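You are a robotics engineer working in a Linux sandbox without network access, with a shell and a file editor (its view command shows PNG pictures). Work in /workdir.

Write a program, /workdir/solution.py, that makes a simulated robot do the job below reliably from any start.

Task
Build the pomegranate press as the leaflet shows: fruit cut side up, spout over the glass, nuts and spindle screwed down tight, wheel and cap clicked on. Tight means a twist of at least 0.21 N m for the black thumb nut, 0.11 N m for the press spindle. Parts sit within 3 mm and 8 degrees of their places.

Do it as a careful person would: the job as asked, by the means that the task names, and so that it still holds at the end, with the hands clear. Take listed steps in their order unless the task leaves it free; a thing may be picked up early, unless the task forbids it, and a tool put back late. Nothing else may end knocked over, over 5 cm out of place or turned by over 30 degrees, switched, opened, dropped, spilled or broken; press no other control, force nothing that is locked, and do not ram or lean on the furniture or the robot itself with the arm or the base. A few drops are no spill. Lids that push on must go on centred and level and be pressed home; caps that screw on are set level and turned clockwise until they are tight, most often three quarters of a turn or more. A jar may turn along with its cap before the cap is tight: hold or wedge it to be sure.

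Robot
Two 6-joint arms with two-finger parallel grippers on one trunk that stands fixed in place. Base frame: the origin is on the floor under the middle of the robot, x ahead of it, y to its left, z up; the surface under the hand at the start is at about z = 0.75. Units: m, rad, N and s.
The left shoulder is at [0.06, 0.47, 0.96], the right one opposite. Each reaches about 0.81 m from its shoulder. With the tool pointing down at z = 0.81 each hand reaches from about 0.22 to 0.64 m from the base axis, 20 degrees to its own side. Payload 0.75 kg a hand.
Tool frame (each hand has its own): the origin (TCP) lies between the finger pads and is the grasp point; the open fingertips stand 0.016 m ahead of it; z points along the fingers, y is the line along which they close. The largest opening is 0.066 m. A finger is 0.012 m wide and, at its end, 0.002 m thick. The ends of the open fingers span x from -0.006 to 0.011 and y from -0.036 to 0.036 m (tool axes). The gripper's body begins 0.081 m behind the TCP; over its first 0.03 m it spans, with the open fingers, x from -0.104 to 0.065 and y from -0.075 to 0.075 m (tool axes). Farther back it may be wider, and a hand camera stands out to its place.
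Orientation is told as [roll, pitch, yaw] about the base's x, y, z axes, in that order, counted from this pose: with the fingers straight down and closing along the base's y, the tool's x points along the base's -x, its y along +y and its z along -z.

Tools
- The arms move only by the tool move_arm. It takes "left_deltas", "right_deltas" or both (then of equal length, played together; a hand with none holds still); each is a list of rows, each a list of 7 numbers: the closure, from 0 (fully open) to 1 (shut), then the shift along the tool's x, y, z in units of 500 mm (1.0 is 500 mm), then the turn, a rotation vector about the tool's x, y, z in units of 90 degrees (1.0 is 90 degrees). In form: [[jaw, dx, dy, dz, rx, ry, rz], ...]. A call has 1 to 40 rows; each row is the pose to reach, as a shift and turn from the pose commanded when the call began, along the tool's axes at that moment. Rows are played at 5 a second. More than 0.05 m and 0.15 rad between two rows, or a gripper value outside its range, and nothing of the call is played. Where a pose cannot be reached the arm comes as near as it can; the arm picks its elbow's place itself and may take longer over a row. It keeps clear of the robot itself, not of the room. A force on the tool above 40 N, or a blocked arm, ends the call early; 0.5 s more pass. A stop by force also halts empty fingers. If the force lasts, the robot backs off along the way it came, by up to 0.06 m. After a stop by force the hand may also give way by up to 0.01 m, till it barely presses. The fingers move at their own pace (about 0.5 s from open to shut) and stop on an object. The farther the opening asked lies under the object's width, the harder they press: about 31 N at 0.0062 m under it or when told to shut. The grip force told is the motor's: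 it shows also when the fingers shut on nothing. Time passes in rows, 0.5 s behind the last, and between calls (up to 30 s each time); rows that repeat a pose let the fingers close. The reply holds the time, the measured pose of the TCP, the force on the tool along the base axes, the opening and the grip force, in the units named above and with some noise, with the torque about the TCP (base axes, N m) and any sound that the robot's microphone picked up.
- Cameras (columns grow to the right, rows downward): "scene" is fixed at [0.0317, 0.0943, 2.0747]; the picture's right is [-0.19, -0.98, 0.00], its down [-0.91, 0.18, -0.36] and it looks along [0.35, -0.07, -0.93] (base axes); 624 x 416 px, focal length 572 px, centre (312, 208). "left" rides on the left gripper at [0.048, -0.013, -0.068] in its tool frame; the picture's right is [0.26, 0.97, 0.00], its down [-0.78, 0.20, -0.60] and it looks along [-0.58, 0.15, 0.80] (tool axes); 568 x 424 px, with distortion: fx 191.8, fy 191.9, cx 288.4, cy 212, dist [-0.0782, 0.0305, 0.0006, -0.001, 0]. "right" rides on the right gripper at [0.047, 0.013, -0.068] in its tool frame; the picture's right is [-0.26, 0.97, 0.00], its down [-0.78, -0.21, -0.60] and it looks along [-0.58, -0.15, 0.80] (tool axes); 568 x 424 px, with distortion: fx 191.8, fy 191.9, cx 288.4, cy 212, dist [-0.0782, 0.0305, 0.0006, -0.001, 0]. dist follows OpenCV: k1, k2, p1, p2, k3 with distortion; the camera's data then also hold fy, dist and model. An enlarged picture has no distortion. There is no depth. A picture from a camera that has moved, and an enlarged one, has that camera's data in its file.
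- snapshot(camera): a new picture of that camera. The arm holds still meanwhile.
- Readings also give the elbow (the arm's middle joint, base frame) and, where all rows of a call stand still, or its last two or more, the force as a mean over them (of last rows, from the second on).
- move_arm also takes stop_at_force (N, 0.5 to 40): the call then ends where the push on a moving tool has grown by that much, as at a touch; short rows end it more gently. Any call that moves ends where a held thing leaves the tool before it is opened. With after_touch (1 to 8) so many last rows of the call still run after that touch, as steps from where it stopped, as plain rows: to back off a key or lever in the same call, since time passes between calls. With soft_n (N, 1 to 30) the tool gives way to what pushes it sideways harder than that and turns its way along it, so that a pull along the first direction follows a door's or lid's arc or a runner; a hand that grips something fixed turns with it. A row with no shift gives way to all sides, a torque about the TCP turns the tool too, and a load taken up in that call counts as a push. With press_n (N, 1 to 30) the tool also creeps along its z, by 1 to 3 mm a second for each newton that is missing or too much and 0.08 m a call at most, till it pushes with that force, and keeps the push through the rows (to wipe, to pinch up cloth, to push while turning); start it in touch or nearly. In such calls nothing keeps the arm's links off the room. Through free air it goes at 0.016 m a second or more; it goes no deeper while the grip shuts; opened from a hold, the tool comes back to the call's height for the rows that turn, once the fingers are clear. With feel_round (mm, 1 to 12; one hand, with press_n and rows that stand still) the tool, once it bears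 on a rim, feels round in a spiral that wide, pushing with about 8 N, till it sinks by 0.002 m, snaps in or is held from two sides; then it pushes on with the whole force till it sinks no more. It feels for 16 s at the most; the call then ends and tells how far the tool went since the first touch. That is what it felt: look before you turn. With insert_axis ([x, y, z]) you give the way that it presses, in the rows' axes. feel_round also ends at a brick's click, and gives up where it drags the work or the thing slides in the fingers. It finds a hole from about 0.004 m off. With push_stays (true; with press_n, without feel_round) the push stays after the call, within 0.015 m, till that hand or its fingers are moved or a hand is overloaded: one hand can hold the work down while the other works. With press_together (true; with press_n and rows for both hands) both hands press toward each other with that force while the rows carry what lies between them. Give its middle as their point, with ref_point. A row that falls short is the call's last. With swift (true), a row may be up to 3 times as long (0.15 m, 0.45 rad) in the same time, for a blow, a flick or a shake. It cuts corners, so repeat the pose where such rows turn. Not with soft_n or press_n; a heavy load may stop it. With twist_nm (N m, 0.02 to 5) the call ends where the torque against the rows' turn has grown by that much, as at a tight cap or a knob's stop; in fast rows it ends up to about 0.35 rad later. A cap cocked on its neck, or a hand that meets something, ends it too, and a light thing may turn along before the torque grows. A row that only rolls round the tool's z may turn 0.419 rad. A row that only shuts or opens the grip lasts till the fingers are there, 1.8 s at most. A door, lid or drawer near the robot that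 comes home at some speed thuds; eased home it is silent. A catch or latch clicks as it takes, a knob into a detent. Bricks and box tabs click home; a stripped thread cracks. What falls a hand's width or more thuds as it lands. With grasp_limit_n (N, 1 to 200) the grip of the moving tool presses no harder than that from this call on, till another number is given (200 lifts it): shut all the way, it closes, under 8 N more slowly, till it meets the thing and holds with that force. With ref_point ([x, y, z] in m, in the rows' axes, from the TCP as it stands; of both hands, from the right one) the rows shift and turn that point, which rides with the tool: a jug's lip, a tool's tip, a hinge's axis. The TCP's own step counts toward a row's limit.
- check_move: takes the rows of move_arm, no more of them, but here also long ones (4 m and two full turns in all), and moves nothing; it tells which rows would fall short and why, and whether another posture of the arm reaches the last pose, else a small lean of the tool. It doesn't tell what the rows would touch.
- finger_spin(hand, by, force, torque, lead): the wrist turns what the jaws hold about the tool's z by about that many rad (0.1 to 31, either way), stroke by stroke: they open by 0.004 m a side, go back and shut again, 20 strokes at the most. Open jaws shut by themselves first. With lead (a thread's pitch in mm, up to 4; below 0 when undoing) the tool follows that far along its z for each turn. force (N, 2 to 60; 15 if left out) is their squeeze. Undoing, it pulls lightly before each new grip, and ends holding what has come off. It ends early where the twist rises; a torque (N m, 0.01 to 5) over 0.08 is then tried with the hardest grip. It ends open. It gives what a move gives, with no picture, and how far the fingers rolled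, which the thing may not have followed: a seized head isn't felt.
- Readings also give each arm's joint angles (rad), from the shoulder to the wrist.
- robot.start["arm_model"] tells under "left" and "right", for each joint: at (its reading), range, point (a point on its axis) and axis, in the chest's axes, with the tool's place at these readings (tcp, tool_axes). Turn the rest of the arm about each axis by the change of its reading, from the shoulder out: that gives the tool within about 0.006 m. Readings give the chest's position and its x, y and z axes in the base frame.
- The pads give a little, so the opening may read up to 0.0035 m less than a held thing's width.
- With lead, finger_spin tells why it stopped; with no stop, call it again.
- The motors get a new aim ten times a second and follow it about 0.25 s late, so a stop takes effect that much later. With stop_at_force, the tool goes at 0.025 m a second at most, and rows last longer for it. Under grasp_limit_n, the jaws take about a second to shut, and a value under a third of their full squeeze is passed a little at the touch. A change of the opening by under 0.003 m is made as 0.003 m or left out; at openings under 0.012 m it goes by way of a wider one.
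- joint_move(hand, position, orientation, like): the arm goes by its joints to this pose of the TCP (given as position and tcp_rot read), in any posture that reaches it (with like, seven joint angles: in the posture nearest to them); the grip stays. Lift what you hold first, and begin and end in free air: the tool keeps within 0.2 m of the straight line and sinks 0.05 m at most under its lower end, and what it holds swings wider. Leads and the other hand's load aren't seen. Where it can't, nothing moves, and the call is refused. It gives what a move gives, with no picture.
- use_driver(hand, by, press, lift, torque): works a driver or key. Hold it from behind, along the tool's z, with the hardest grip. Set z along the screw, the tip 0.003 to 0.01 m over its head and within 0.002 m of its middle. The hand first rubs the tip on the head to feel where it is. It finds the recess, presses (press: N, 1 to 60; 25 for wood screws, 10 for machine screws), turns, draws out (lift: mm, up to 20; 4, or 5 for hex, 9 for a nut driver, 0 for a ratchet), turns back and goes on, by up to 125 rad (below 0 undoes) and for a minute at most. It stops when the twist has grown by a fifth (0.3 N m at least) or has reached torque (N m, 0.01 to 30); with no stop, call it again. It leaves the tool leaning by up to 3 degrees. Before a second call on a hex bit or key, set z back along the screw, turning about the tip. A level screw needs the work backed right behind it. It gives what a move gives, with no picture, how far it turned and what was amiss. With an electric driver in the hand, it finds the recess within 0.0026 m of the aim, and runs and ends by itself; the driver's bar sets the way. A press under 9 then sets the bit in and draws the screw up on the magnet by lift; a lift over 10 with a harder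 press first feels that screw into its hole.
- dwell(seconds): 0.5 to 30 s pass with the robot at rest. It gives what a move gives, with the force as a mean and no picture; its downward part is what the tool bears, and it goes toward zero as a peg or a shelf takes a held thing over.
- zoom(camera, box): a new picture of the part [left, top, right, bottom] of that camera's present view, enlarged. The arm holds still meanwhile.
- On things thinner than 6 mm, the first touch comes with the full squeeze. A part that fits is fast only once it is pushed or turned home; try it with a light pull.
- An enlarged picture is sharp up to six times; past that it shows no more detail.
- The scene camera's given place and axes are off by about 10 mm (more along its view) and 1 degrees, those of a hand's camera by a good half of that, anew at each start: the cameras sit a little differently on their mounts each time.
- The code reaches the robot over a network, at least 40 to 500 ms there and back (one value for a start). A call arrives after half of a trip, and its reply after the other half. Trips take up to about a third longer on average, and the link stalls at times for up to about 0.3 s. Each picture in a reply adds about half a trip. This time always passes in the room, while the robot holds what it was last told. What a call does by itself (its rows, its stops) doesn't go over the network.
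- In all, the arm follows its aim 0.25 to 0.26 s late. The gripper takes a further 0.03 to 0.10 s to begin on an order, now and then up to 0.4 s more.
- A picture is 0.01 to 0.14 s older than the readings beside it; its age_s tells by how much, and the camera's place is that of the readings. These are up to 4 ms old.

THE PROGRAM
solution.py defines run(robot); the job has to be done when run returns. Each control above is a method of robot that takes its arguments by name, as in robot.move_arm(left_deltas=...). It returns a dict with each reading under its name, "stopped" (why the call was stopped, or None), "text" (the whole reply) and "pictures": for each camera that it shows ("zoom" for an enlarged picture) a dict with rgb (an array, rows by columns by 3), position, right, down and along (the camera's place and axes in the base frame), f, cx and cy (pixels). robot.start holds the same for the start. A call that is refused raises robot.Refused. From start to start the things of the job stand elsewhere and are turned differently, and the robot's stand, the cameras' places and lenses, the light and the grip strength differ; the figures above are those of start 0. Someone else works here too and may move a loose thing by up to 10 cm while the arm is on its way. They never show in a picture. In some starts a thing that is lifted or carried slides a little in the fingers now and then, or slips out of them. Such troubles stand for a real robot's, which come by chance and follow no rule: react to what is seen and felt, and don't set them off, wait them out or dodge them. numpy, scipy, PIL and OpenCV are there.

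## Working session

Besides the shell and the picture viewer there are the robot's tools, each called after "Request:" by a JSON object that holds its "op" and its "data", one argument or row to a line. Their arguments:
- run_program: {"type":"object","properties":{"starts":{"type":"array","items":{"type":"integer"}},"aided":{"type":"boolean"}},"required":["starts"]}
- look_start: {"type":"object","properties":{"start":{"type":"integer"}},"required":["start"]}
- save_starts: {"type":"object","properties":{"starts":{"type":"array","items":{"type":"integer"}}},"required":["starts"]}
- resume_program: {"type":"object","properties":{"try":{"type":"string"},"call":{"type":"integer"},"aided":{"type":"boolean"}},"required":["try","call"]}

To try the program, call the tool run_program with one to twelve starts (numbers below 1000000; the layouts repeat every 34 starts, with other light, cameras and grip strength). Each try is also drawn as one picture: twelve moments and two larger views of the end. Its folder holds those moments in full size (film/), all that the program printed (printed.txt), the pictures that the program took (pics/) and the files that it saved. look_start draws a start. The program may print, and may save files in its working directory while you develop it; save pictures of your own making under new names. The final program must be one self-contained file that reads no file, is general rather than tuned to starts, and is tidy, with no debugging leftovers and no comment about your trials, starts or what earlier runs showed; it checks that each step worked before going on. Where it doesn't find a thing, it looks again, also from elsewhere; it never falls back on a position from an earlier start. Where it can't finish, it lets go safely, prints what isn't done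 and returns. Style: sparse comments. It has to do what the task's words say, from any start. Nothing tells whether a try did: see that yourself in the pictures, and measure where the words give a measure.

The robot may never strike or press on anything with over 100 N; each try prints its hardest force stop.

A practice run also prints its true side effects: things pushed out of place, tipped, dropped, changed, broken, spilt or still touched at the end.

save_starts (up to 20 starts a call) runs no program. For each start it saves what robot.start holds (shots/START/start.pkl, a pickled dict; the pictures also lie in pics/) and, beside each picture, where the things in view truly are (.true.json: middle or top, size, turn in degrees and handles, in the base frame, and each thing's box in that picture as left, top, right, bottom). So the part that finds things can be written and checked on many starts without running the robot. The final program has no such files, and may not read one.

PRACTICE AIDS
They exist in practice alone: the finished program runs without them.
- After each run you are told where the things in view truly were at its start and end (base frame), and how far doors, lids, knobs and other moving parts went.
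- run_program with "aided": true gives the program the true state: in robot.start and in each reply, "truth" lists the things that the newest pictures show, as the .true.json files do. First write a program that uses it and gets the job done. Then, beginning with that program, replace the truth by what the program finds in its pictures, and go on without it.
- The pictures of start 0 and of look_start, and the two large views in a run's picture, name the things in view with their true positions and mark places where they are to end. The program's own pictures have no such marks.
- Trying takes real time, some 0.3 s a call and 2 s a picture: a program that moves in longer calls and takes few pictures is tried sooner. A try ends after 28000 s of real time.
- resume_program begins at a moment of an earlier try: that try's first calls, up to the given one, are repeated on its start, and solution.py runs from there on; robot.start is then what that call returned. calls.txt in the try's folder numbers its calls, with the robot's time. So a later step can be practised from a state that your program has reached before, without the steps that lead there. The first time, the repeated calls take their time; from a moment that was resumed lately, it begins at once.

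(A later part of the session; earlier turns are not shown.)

```bash
cd /workdir && cat src/d_vision.py src/e_arm.py
```

```text
# ---------------------------------------------------------------- fitting shapes to pictures

class View:
    """An undistorted picture, the pose of its camera and the colour gradients in it."""

    def __init__(self, picture, T):
        self.rgb, self.T, self.f = np.asarray(picture["rgb"])[..., :3], T, picture["f"]
        self.centre = np.array([picture["cx"], picture["cy"]]) - 0.5
        self.size = np.array(self.rgb.shape[1::-1])
        self.smooth = cv2.GaussianBlur(self.rgb.astype(np.float32), (0, 0), 1.0)
        self.gx, self.gy = gradients(self.smooth)
        self.grain = max(1.0, 2.5 * float(np.median(np.sqrt((self.gx ** 2 + self.gy ** 2).sum(2)))))
        self.maps = {}

    @property
    def eye(self):
        return self.T[:3, 3]

    def pixels(self, points):
        local = apply(inv(self.T), points)
        return local[..., :2] / np.maximum(local[..., 2:], 1e-3) * self.f + self.centre

    def steeliness(self, blur):
        """For each pixel: 1 on bright metal, -1 on warm colours like the table's, 0 on dark grey."""
        r, g, b = np.moveaxis(np.log(cv2.GaussianBlur(self.smooth, (0, 0), blur) + 4), 2, 0)
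        wood = (r - b > 0.35) & (r - g < 0.5)
        warmth, light = (np.median((r - b)[wood]), np.median(g[wood])) if wood.mean() > 0.02 else (0.7, np.median(g))
        grey = np.clip((warmth - r + b - 0.1) / 0.4, 0, 1)
        return np.float32(grey * np.clip((g - light + 0.9) / 0.4, 0, 1) - 1 + grey)

    def ray(self, pixel):
        return unit(self.T[:3, :3] @ np.r_[(pixel - self.centre) / self.f, 1])

    def inside(self, pixels, margin=3):
        return ((pixels >= margin) & (pixels < self.size - 1 - margin)).all(-1)

    def linearise(self, points, tangents):
        """Pixels, edge normals, and how far each edge moves along its normal when its point moves."""
        local = apply(inv(self.T), points)
        slope = local[:, :2] / local[:, 2:]
        along = tangents @ self.T[:3, :3]
        along = unit(along[:, :2] - slope * along[:, 2:])
        normals = np.c_[-along[:, 1], along[:, 0]]
        gain = np.c_[normals, -(normals * slope).sum(1)] * self.f / local[:, 2:]
        return slope * self.f + self.centre, normals, gain @ self.T[:3, :3].T

    def nearest_edges(self, pixels, normals, width):
        """Distance along each normal to the likeliest edge, and how well that edge supports the point."""
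        steps = np.arange(-int(2.5 * width) - 2, int(2.5 * width) + 3)
        along = np.c_[normals[:, 1], -normals[:, 0]]
        gx = gy = 0
        for slide in (-2, 0, 2):
            at = ((pixels + slide * along)[:, None] + steps[:, None] * normals[:, None]).astype(np.float32)
            gx = gx + cv2.remap(self.gx, at, None, cv2.INTER_LINEAR) / 3
            gy = gy + cv2.remap(self.gy, at, None, cv2.INTER_LINEAR) / 3
        nx, ny = normals[:, 0, None, None], normals[:, 1, None, None]
        across, askew = norm(gx * nx + gy * ny), norm(gx * ny - gy * nx)[:, 1:-1]
        before, peak, after = across[:, :-2], across[:, 1:-1], across[:, 2:]
        place = steps[1:-1] + np.clip(0.5 * (after - before) / np.maximum(2 * peak - before - after, 1e-6), -1, 1)
        support = peak ** 2 / (peak ** 2 + self.grain ** 2 + (3 * askew) ** 2) * ((peak >= before) & (peak > after))
        support *= np.exp(-0.5 * (place / width) ** 2)
        best = np.arange(len(pixels)), support.argmax(1)
        return place[best], support[best]

    def edge_maps(self, shrink):
        """For each of twelve directions, how much each pixel of the shrunk picture lies on such an edge."""
        if shrink not in self.maps:
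            small = cv2.resize(self.smooth, None, fx=1 / shrink, fy=1 / shrink, interpolation=cv2.INTER_AREA)
            self.maps[shrink] = oriented_edges(small)
        return self.maps[shrink]


def gradients(image):
    return cv2.Sobel(image, cv2.CV_32F, 1, 0, scale=0.125), cv2.Sobel(image, cv2.CV_32F, 0, 1, scale=0.125)


def oriented_edges(image):
    gx, gy = gradients(image)
    xx, yy, xy = (gx * gx).sum(2), (gy * gy).sum(2), (gx * gy).sum(2)
    grain = max(1.0, 9 * float(np.median(xx + yy)))
    maps = []
    for a in np.arange(12) * math.pi / 12:
        c, s = math.cos(a), math.sin(a)
        across = np.maximum(c * c * xx + s * s * yy + 2 * c * s * xy, 0)
        crest = across / (cv2.dilate(across, np.ones((3, 3))) + 1e-6)
        strength = across / (across + grain + 6 * np.maximum(xx + yy - across, 0)) * np.sqrt(crest)
        maps.append(strength - 0.6 * cv2.blur(strength, (9, 9)))
    return maps


def outline(view, shape, T, blockers=(), spacing=7.0, margin=3):
    """The points of a shape's edges that the view shows, and their tangents, in the shape's frame."""
    eye = apply(inv(T), view.eye)
    depth = max((apply(T, shape.middle) - view.eye) @ view.T[:3, 2], 0.04)
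    points, tangents = shape.edges(eye, spacing * depth / view.f)
    outer = apply(T, points)
    keep = view.inside(view.pixels(outer), margin) & ((outer - view.eye) @ view.T[:3, 2] > 0.02)
    keep &= np.abs((unit(points - eye) * tangents).sum(1)) < 0.96
    points, tangents = points[keep], tangents[keep]
    for other, pose in [(shape, T), *blockers]:
        keep = ~other.hides(apply(inv(pose) @ T, points), apply(inv(pose), view.eye))
        points, tangents = points[keep], tangents[keep]
    return points, tangents


class Fit:
    """A pose, the share of its outline found in the pictures, and what the pictures tell about it."""

    def __init__(self, T, score=0.0, count=0, info=np.zeros((6, 6)), pull=np.zeros(6), surprise=0.0):
        self.T, self.score, self.count, self.info, self.pull, self.surprise = T, score, count, info, pull, surprise

    @property
    def merit(self):
        return self.score - 0.002 * self.surprise


def refine(sights, shape, prior, doubt, T, widths=(4, 3, 2, 2, 1.3, 1, 1)):
    """Pulls a shape's pose onto the edges in the sights, which are pairs of a view and what may block it."""
    u = np.linalg.lstsq(doubt, offset(prior, T), rcond=1e-6)[0]
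    for k, width in enumerate(widths):
        T = nudged(prior, doubt @ u)
        if k % 4 == 0:
            outlines = [outline(view, shape, T, blockers) for view, blockers in sights]
        info, pull, supports = np.zeros((6, 6)), np.zeros(6), []
        for (view, _), (points, tangents) in zip(sights, outlines):
            if len(points) < 8:
                continue
            outer = apply(T, points)
            pixels, normals, gain = view.linearise(outer, tangents @ T[:3, :3].T)
            gap, support = view.nearest_edges(pixels, normals, width)
            J = np.c_[gain, np.cross(outer - T[:3, 3], gain)]
            weight = support / max(1.0, support.sum() / 40) / (0.7 * width) ** 2
            info += J.T @ (J * weight[:, None])
            pull += J.T @ (gap * weight)
            supports.append(support)
        if not supports:
            return Fit(T)
        step = np.linalg.solve(doubt.T @ info @ doubt + np.eye(len(u)), doubt.T @ pull - u)
        u = u + step
    supports = np.concatenate(supports)
    return Fit(nudged(prior, doubt @ u), supports.mean(), len(supports), info, pull - info @ doubt @ step, u @ u)


def guesses(view, blockers, shape, prior, doubt, count):
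    """Slides the outline over the picture, for a spread of poses, and returns the poses that match best."""
    points, tangents = outline(view, shape, prior, blockers, 10)
    if len(points) < 8:
        return []
    outer = apply(prior, points)
    base = view.pixels(outer)
    flow = np.stack([view.pixels(apply(nudged(prior, d * 0.01), points)) - base for d in doubt.T], -1) * 100
    slide = flow.mean(0)
    warp = (flow - slide).reshape(-1, flow.shape[2])
    _, sizes, modes = np.linalg.svd(warp / math.sqrt(len(points)), full_matrices=False)
    reach = 3 * norm(slide).max()
    shrink = int(np.clip(max(reach / 25, sizes[0] / 2), 2, 4))
    span = int(min(reach, 260) / shrink) + 2
    maps = [cv2.copyMakeBorder(m, *[2 * span] * 4, cv2.BORDER_CONSTANT, value=0.1) for m in view.edge_maps(shrink)]
    counts = np.minimum((2.2 * sizes[:3] / (1.3 * shrink)).astype(int), (6, 2, 1)[:len(sizes)])
    grid = np.stack(np.mgrid[-span:span + 1, -span:span + 1][::-1], -1) * shrink
    steer = slide.T @ np.linalg.inv(slide @ slide.T + np.eye(2))
    found = []
    for index in itertools.product(*[range(-n, n + 1) for n in counts]):
        u = (np.array(index) * 2.2 / (counts + 0.5)) @ modes[:len(counts)]
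        u = u - steer @ (slide @ u)
        T = nudged(prior, doubt @ u)
        pixels, normals, _ = view.linearise(apply(T, points), tangents @ T[:3, :3].T)
        pixels = np.clip(pixels, -shrink * (span - 1), view.size + shrink * (span - 3))
        bins = np.round(np.arctan2(normals[:, 1], normals[:, 0]) / math.pi * 12).astype(int) % 12
        total = np.zeros(grid.shape[:2], np.float32)
        for (x, y), b in zip(np.round((pixels + 0.5) / shrink - 0.5).astype(int) + span, bins):
            total += maps[b][y:y + 2 * span + 1, x:x + 2 * span + 1]
        trials = u + grid @ steer.T
        total = total / len(points) - 0.002 * (trials ** 2).sum(-1)
        peaks = np.argwhere(total == maximum_filter(total, 5))
        for y, x in peaks[np.argsort(-total[tuple(peaks.T)])[:count]]:
            found.append((total[y, x], nudged(prior, doubt @ trials[y, x])))
    return [T for _, T in sorted(found, key=lambda item: -item[0])[:count]]


def locate(sights, shape, prior, doubt, count=4):
    """Finds a shape near its prior pose; doubt is the square root of that pose's covariance."""
    starts = [prior] + [T for view, blockers in sights for T in guesses(view, blockers, shape, prior, doubt, count)]
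    best = max((refine(sights, shape, prior, doubt, T) for T in starts), key=lambda fit: fit.merit)
    return refine(sights, shape, prior, doubt, best.T, (1.5, 1, 1))


def lying(point, yaw, slope, kind):
    """The pose of a long thing whose grip is at the point, its top end toward yaw and raised by the slope."""
    return frame(point, rz(yaw) @ ry(math.pi / 2 - slope)) @ frame((0, 0, -kind.at))


def match_metal(sights, kind, centre, sigma, rounds=9):
    """Lays a turned metal thing's silhouette on images of steeliness. Its place is: grip point, yaw and slope."""
    inner, outer = [], []
    for *_, radius, _, low, high in kind.room:
        for z in np.arange(low + MM, high, 2 * MM):
            inner += [(z, u * (radius - 2 * MM)) for u in np.linspace(-1, 1, int(radius / MM / 2.5) + 1)]
            outer += [(z, side * (radius + 1.5 * MM)) for side in (-1, 1)]
        outer += [(z, side * (radius - 4 * MM)) for z in (low - 2.5 * MM, high + 2.5 * MM) for side in (-1, 1)] * 2
    along, across = np.array(inner + outer).T - [[kind.at], [0]]
    weights = np.r_[np.full(len(inner), 0.5 / len(inner)), np.full(len(outer), -0.5 / len(outer))]
    random, mean, cover = np.random.default_rng(0), np.array(centre, float), np.diag(np.square(sigma))
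    for _ in range(rounds):
        trials = random.multivariate_normal(mean, cover, 1500)
        yaw, slope = trials[:, 3:].T
        axis = np.c_[np.cos(yaw) * np.cos(slope), np.sin(yaw) * np.cos(slope), np.sin(slope)]
        scores = 0
        for view, image in sights:
            side = unit(np.cross(axis, trials[:, :3] - view.eye))
            pixels = view.pixels(trials[:, None, :3] + along[:, None] * axis[:, None] + across[:, None] * side[:, None])
            scores = scores + cv2.remap(image, np.float32(pixels), None, cv2.INTER_LINEAR) @ weights / len(sights)
        best = np.argsort(0.004 * np.square((trials - centre) / sigma).sum(1) - scores)[:40]
        if np.ptp(trials[best, 3]) > 2:
            best = best[abs(wrap(trials[best, 3] - trials[best[0], 3])) < 0.6]
            trials[best, 3] = trials[best[0], 3] + wrap(trials[best, 3] - trials[best[0], 3])
        mean = trials[best].mean(0)
        scatter = trials[best] - mean
        cover = 1.5 * scatter.T @ scatter / len(best) + 0.05 * cover
    return Fit(lying(mean[:3], *mean[3:], kind), float(scores[best[0]]))


# ---------------------------------------------------------------- arms

TOOL_LENGTH = 0.1997
UPPER_ARM, FOREARM = np.array([0.06, 0.0, 0.3]), 0.3
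JOINT_LOW = np.array([-3.0, -1.78, 0.1, -3.0, -1.8, -3.0])
JOINT_HIGH = np.array([3.0, 1.2, 3.05, 3.0, 2.16, 3.0])
DEAD_BAND = np.array([2.0, 10.0, 7.0, 2.0, 2.5, 1.5]) * 1e-3
FULL_OPENING = 0.066
DOWN = np.diag([-1.0, 1.0, -1.0])


def camera_pose(picture):
    u, _, v = np.linalg.svd(np.stack([picture["right"], picture["down"], picture["along"]], 1))
    return frame(picture["position"], u @ v)


class Chain:
    """The geometry of one arm, with the errors of its joint readings and of its camera's mount."""

    def __init__(self, side, start):
        self.side, self.sign = side, 1 if side == "right" else -1
        self.shoulder = np.array([0.06, -0.47 * self.sign, 0.96])
        self.nominal_mount = inv(self.read_pose(start)) @ camera_pose(start["pictures"][side])
        self.guess = np.r_[np.zeros(7), -3e-3, np.zeros(8)]
        self.errors = self.guess.copy()
        self.doubt = np.diag(np.r_[np.array([25, 15, 20, 45, 35, 35, 0.5, 3, 7, 5]) * 1e-3, np.zeros(6)])
        self.doubt[10:, 10:] = spread([4, 4, 10], 0.5, self.nominal_mount[:3, :3])

    def read_pose(self, reply):
        turn = Rotation.from_euler("xyz", reply[self.side + "_tcp_rot"]).as_matrix()
        return frame(reply[self.side + "_position"], turn @ DOWN)

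    def links(self, q):
        """The tool's pose, and a point on each joint's axis and that axis."""
        s = self.sign
        waist = rz(s * q[0])
        upper = waist @ ry(q[1])
        fore = upper @ ry(q[2])
        roll = fore @ rz(s * q[3])
        pitch = roll @ ry(q[4])
        elbow = self.shoulder + upper @ UPPER_ARM
        wrist = elbow + fore[:, 2] * FOREARM
        points = np.array([self.shoulder, self.shoulder, elbow, wrist, wrist, wrist])
        axes = np.array([s * UP, waist[:, 1], waist[:, 1], s * fore[:, 2], roll[:, 1], s * pitch[:, 2]])
        return frame(wrist + pitch[:, 2] * TOOL_LENGTH, pitch @ rz(s * q[5])), points, axes

    def joints(self, T, near=None):
        w = T[:3, 3] - T[:3, 2] * TOOL_LENGTH - self.shoulder
        upper, crank = norm(UPPER_ARM), math.atan2(UPPER_ARM[0], UPPER_ARM[2])
        cosine = (w @ w - upper ** 2 - FOREARM ** 2) / (2 * upper * FOREARM)
        if abs(cosine) > 1:
            return None
        bend, azimuth = math.acos(cosine), math.atan2(w[1], w[0])
        lift = math.atan2(math.hypot(w[0], w[1]), w[2]) - math.atan2(FOREARM * math.sin(bend), upper + FOREARM * cosine)
        M = (rz(azimuth) @ ry(lift + bend)).T @ T[:3, :3]
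        roll, spin = math.atan2(M[1, 2], M[0, 2]), math.atan2(M[2, 1], -M[2, 0])
        pitch = math.acos(min(1.0, max(-1.0, M[2, 2])))
        if abs(wrap(roll - (0 if near is None else self.sign * near[3]))) > (2.2 if near is None else math.pi / 2):
            roll, pitch, spin = wrap(roll + math.pi), -pitch, wrap(spin + math.pi)
        return np.array([self.sign * azimuth, lift - crank, bend + crank, self.sign * roll, pitch, self.sign * spin])

    def loads(self, q):
        """The torque of the arm's own weight on the four joints that sag."""
        T, points, axes = self.links(q)
        masses = np.array([0.35 * points[1] + 0.65 * points[2], (points[2] + points[3]) / 2,
                           points[3] + 0.07 * T[:3, 2] - 0.015 * T[:3, 0]])
        borne = np.array([[0.8, 0.8, 0.9], [0, 0.8, 0.9], [0, 0, 0.9], [0, 0, 0.9]])
        arms = borne @ masses - borne.sum(1)[:, None] * points[1:5]
        return 9.81 * (arms[:, 0] * axes[1:5, 1] - arms[:, 1] * axes[1:5, 0])

    def misreading(self, q):
        error = self.errors[:6].copy()
        error[1:5] += self.errors[6:10] * self.loads(q)
        return error

    @property
    def mount(self):
        return nudged(self.nominal_mount, self.errors[10:])

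    def tool(self, q):
        """Where the tool truly is at these joint readings."""
        return self.links(q + self.misreading(q))[0]

    def readings(self, T, near=None):
        """The joint readings that put the tool truly at T, or None beyond reach."""
        q = self.joints(T, near)
        if q is None:
            return None
        q = q - self.misreading(q - self.errors[:6])
        bent = q[2] > math.atan2(UPPER_ARM[0], UPPER_ARM[2]) + 0.1
        return q if bent and (q > JOINT_LOW).all() and (q < JOINT_HIGH).all() else None

    def camera(self, q):
        """The camera's true pose, and how it moves with each of the errors."""
        T, points, axes = self.links(q + self.misreading(q))
        C = T @ self.mount
        J = np.r_[np.cross(axes, C[:3, 3] - points).T, axes.T]
        return C, np.c_[J, J[:, 1:5] * self.loads(q), np.kron(np.eye(2), T[:3, :3])]


class FixedCamera:
    def __init__(self, picture):
        self.lens, self.nominal = picture, camera_pose(picture)
        self.guess, self.errors = np.zeros(6), np.zeros(6)
        self.doubt = spread([10, 10, 25], 1.0, self.nominal[:3, :3])

    def camera(self, _):
        return nudged(self.nominal, self.errors), np.eye(6)


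class Calibration:
    """Fits the errors of both arms and all three cameras to sightings of the base and of the fingers."""

    def __init__(self, devices):
        self.devices, self.sightings, self.places = devices, [], []
        ends = np.cumsum([len(d.guess) for d in devices])
        self.slots = {d: slice(end - len(d.guess), end) for d, end in zip(devices, ends)}
        self.size = ends[-1]
        self.covariance = None

    def new_place(self, T):
        self.places.append(level(T))
        self.solve()

    def chain_of(self, device, q, place):
        """The camera's pose, the target's pose, and how the target as seen strays from it with each unknown."""
        C, motion = device.camera(q)
        J = np.zeros((6, self.size + 6 * len(self.places)))
        if place is None:
            target, motion = C @ inv(device.mount), motion * (np.arange(motion.shape[1]) >= 10)
        else:
            target = self.places[place]
            J[:, self.size + 6 * place:self.size + 6 * place + 6] = -np.eye(6)
        J[:, self.slots[device]] = lever(C[:3, 3], target[:3, 3]) @ motion
        return C, target, J

    def doubt(self, device, q, place):
        C, target, J = self.chain_of(device, q, place)
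        slack = lever(C[:3, 3], target[:3, 3]) @ spread(0.5, 0.15)
        return root(J @ self.covariance @ J.T + slack @ slack.T)

    def add(self, device, q, place, view, fit):
        M = lever(view.eye, fit.T[:3, 3])
        floor = M @ (spread(0.25, 0.05) if place is not None else spread(0.15, 0.1))
        if isinstance(device, FixedCamera):
            floor = spread(0.3, 0.05)
        info = fit.info @ np.linalg.inv(np.eye(6) + floor @ floor.T @ fit.info)
        weight = root((info + info.T) / 2).T @ np.kron(np.eye(2), view.T[:3, :3])
        self.sightings.append((device, q, place, inv(view.T) @ fit.T, weight))
        self.solve()

    def weed(self):
        self.sightings = [s for s, misfit in zip(self.sightings, self.misfits) if misfit < 5]
        self.solve()

    def solve(self):
        n = self.size + 6 * len(self.places)
        flat = 1 / np.array([0.1, 0.1, 0.7 * MM, 0.03 * DEG, 0.03 * DEG, 0.5]) ** 2
        for step in range(6):
            H, g = np.zeros((n, n)), np.zeros(n)
            for device, slot in self.slots.items():
                H[slot, slot] = np.linalg.inv(device.doubt @ device.doubt.T)
                g[slot] = H[slot, slot] @ (device.guess - device.errors)
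            for k, T in enumerate(self.places):
                slot = slice(self.size + 6 * k, self.size + 6 * k + 6)
                H[slot, slot] = np.diag(flat)
                g[slot] = flat * offset(T, level(T))
            self.misfits = []
            for device, q, place, seen, weight in self.sightings:
                C, target, J = self.chain_of(device, q, place)
                W = weight @ np.kron(np.eye(2), C[:3, :3].T)
                r, J = W @ offset(target, C @ seen), W @ J
                trust = 1 / (1 + r @ r / 25) if step > 1 else 1.0
                H += trust * J.T @ J
                g -= trust * J.T @ r
                self.misfits.append(norm(r))
            self.covariance = np.linalg.inv(H)
            change = self.covariance @ g
            for device, slot in self.slots.items():
                device.errors = device.errors + change[slot]
            self.places = [nudged(T, d) for T, d in zip(self.places, change[self.size:].reshape(-1, 6))]


class Arm(Chain):
    """Moves one arm by wanted joint readings, leading each joint by the dead band of its friction."""

    def __init__(self, robot, side):
        super().__init__(side, robot.start)
        self.robot, self.lens = robot, robot.start["pictures"][side]
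        self.lag, self.jaw = np.zeros(6), 0.0
        self.held, self.gripped = None, 0.0
        self.read(robot.start)

    def read(self, reply):
        near = np.delete(np.array(reply[self.side + "_joint angles"], float), 2)
        q = self.joints(self.read_pose(reply), near)
        self.q = near if q is None or np.abs(q - near).max() > 0.1 else q
        self.opening = reply[self.side + "_grip_width"]
        self.force = np.array(reply[self.side + "_contact_force"])
        self.reply = reply
        log(f"    {self.side} {self.T[:3, 3] * 1e3} w {self.opening * 1e3:.1f} F {self.force} {said(reply)}")  #DBG

    @property
    def T(self):
        return self.tool(self.q)

    def load(self):
        return None if self.held is None else apply(self.held.pose, self.held.kind.skin)

    def rows(self, path, lead=True):
        """The rows that take the arm through these joint readings, and the joint aim that they end on."""
        origin = inv(self.links(self.q + self.lag)[0])
        play, last, rows = np.clip(self.lag, -DEAD_BAND, DEAD_BAND), self.q, []
        for q in path:
            play = play + (DEAD_BAND * np.sign(q - last) - play) * np.minimum(1, np.abs(q - last) / 1.5e-3)
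            T, last = origin @ self.links(q + play * lead)[0], q
            rows.append([self.jaw, *(T[:3, 3] / 0.5), *(rotvec(T[:3, :3]) / (math.pi / 2))])
        return rows, last + play * lead

    def took(self, reply, aim=None, free=True):
        before = self.q, self.lag  #DBG
        self.read(reply)
        record(self, before, aim, free)  #DBG
        short = f"{self.side} hand out of reach" in reply["text"]
        self.lag = np.zeros(6) if aim is None or short or reply["stopped"] else aim - self.q
        if free:
            self.lag = np.clip(self.lag, -DEAD_BAND, DEAD_BAND)
        if self.held and (self.opening < 0.5 * self.gripped or "left the tool" in str(reply["stopped"])):
            thing, self.held = self.held, None
            thing.lose("has left the fingers")
        if aim is not None and not reply["stopped"] and np.abs(aim - self.q).max() > 0.15 and (short or free):
            raise Trouble(f"the {self.side} arm has fallen short of its way")

    def play(self, path, free=True, lead=True, **options):
        while path:
            turn = np.cumsum(norm(np.diff([self.q] + path, axis=0)))
            count = max(1, min(40, int((turn < 2.2).sum())))
            rows, aim = self.rows(path[:count], lead)
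            path = path[count:]
            self.took(self.robot.move_arm(**{self.side + "_deltas": rows}, **options), aim, free)
            if self.reply["stopped"]:
                if free and "stop_at_force" not in options:
                    raise Trouble(f"the {self.side} arm was stopped: {self.reply['stopped']}")
                return

    def paced(self, legs, speed):
        """One joint reading per row along the legs, easing in and out of each."""
        path = []
        for leg in legs:
            poses = [self.links(q)[0] for q in leg]
            moves = np.array([offset(A, B) for A, B in zip(poses, poses[1:])])
            cost = np.max([norm(moves[:, :3]) / speed, norm(moves[:, 3:]) / 0.1, np.abs(np.diff(leg, axis=0)).max(1) / 0.14], 0)
            marks = np.r_[0, np.cumsum(cost + 1e-9)]
            if marks[-1] < 0.01:
                continue
            count = int(marks[-1] + 2.0)
            strides = np.minimum(1, 0.4 * np.minimum(np.arange(count) + 1, count - np.arange(count)))
            while strides.sum() < marks[-1]:
                strides = np.insert(strides, count // 2, 1)
            stops = np.cumsum(strides) / strides.sum() * marks[-1]
            path += list(np.array([np.interp(stops, marks, joint) for joint in np.transpose(leg)]).T)
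        return path

    def follow(self, legs, speed=0.034, **options):
        path = self.paced(legs, speed)
        if path:
            self.play(path + path[-1:], **options)

    def leg(self, q, B, turns=0):
        """Joint readings from q to the pose B, the wrist going straight and the tool turning about the vertical."""
        A = self.tool(q)
        swing = yaw_of(B @ inv(A)) + turns * math.tau
        lean = rotvec(rz(-swing) @ B[:3, :3] @ A[:3, :3].T)
        start, end = (T[:3, 3] - T[:3, 2] * TOOL_LENGTH for T in (A, B))
        count = int(max(norm(end - start) / 0.012, (abs(swing) + norm(lean)) / 0.07)) + 1
        path = [q]
        for s in np.arange(1, count + 1) / count:
            R = rz(s * swing) @ rot(s * lean) @ A[:3, :3]
            q = self.readings(frame(start + s * (end - start) + R[:, 2] * TOOL_LENGTH, R), q)
            if q is None or np.abs(q - path[-1]).max() > 0.45:
                return None
            path.append(q)
        return path

    def line(self, T, speed=0.02, **options):
        leg = self.leg(self.q, T)
        if leg is None:
            raise Trouble(f"the {self.side} arm cannot go there")
        self.follow([leg], speed, **options)

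    def stray(self, T, point):
        """What is left to go to T, told at a point that rides with the tool."""
        now = self.T
        return np.r_[apply(T, point) - apply(now, point), rotvec(T[:3, :3] @ now[:3, :3].T)]

    def settle(self, T, point=(0, 0, 0.01), within=0.4 * MM, rise=0.0, slack=1.0 * MM, tries=8):
        """Closes in on T in small steps, coming down from `rise` above it, till the point is in place."""
        for step in range(tries):
            gap = self.stray(T, point)
            if norm(gap[:2]) < within and abs(gap[2]) < slack and norm(gap[3:]) < 0.6 * DEG:
                break
            if gap[2] < -slack:
                gap[2] = min(gap[2] + max(0.0, rise - (step + 1) * 2 * MM), 0)
            elif gap[2] < slack:
                gap[2] = -0.3 * MM
            gap[3:] *= 0.6
            now = self.T
            q = self.readings(nudged(now, lever(apply(now, point), now[:3, 3]) @ gap), self.q)
            if q is None:
                break
            self.play([q, q])
        log(f"settle {step} {np.round(self.stray(T, point) / np.repeat([MM, DEG], 3), 1)}")  #DBG
        return norm(self.stray(T, point)[:2])

    def roll(self, angle, step, lead=0.0, **options):
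        """Turns the tool about its own axis, advancing by `lead` a turn; tells how far the wrist has gone."""
        turns = np.linspace(0, angle, math.ceil(abs(angle) / step) + 1)
        rows = [[self.jaw, 0, 0, a / math.tau * lead / 0.5, 0, 0, a / (math.pi / 2)] for a in turns[1:]]
        before, aim = self.q[5], self.q + self.lag
        ahead = self.joints(self.links(aim)[0] @ frame((0, 0, angle / math.tau * lead)), aim)
        aim = np.r_[(aim if ahead is None else ahead)[:5], aim[5] + self.sign * angle]
        self.took(self.robot.move_arm(**{self.side + "_deltas": rows}, **options), aim, False)
        return self.sign * (self.q[5] - before)

    def set_jaw(self, opening, force=None):
        self.jaw = float(np.clip(1 - opening / FULL_OPENING, 0, 1))
        options = {} if force is None else {"grasp_limit_n": force}
        self.read(self.robot.move_arm(**{self.side + "_deltas": [[self.jaw, 0, 0, 0, 0, 0, 0]] * (1 if force is None else 2)}, **options))

    def look(self, points, margin=1.15):
        """An enlarged picture of the hand's camera that takes in these points."""
        lens, size = self.lens, np.array(self.lens["rgb"].shape[1::-1])
        local = apply(inv(self.camera(self.q)[0]), points)
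        slope = np.clip(local[:, :2] / np.maximum(local[:, 2:], 0.02), -1.3, 1.3)
        r2 = np.minimum((slope ** 2).sum(1, keepdims=True), 1.5)
        pixels = slope * (1 + lens["dist"][0] * r2 + lens["dist"][1] * r2 ** 2) * lens["f"] + (lens["cx"], lens["cy"])
        share = np.clip((np.ptp(pixels, axis=0) * margin / size).max(), 1 / 6, 0.75)
        corner = np.clip((pixels.min(0) + pixels.max(0) - share * size) / 2, 0, (1 - share) * size)
        window = [int(v) for v in (*corner, *(corner + share * size))]
        for _ in range(3):
            before = self.links(self.q)[0]
            reply = self.robot.zoom(camera=self.side, box=window)
            picture = reply["pictures"]["zoom"]
            seen = camera_pose(picture) @ inv(self.nominal_mount)
            q = self.joints(seen, self.q)
            self.q = self.q if q is None else q
            if norm(offset(before, seen)[:3]) < 0.5 * MM:
                break
        return View(picture, self.camera(self.q)[0])

    def covers(self, points):
        """Which of these points, given in the tool's frame, lie in the picture of the hand's camera."""
        local = apply(inv(self.mount), points)
        return (np.abs(local[:, :2]) < (1.15, 0.95) * local[:, 2:]).all(1)

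    def blockers(self):
        return [(fingers(self.opening, 1.5), self.T)]
```

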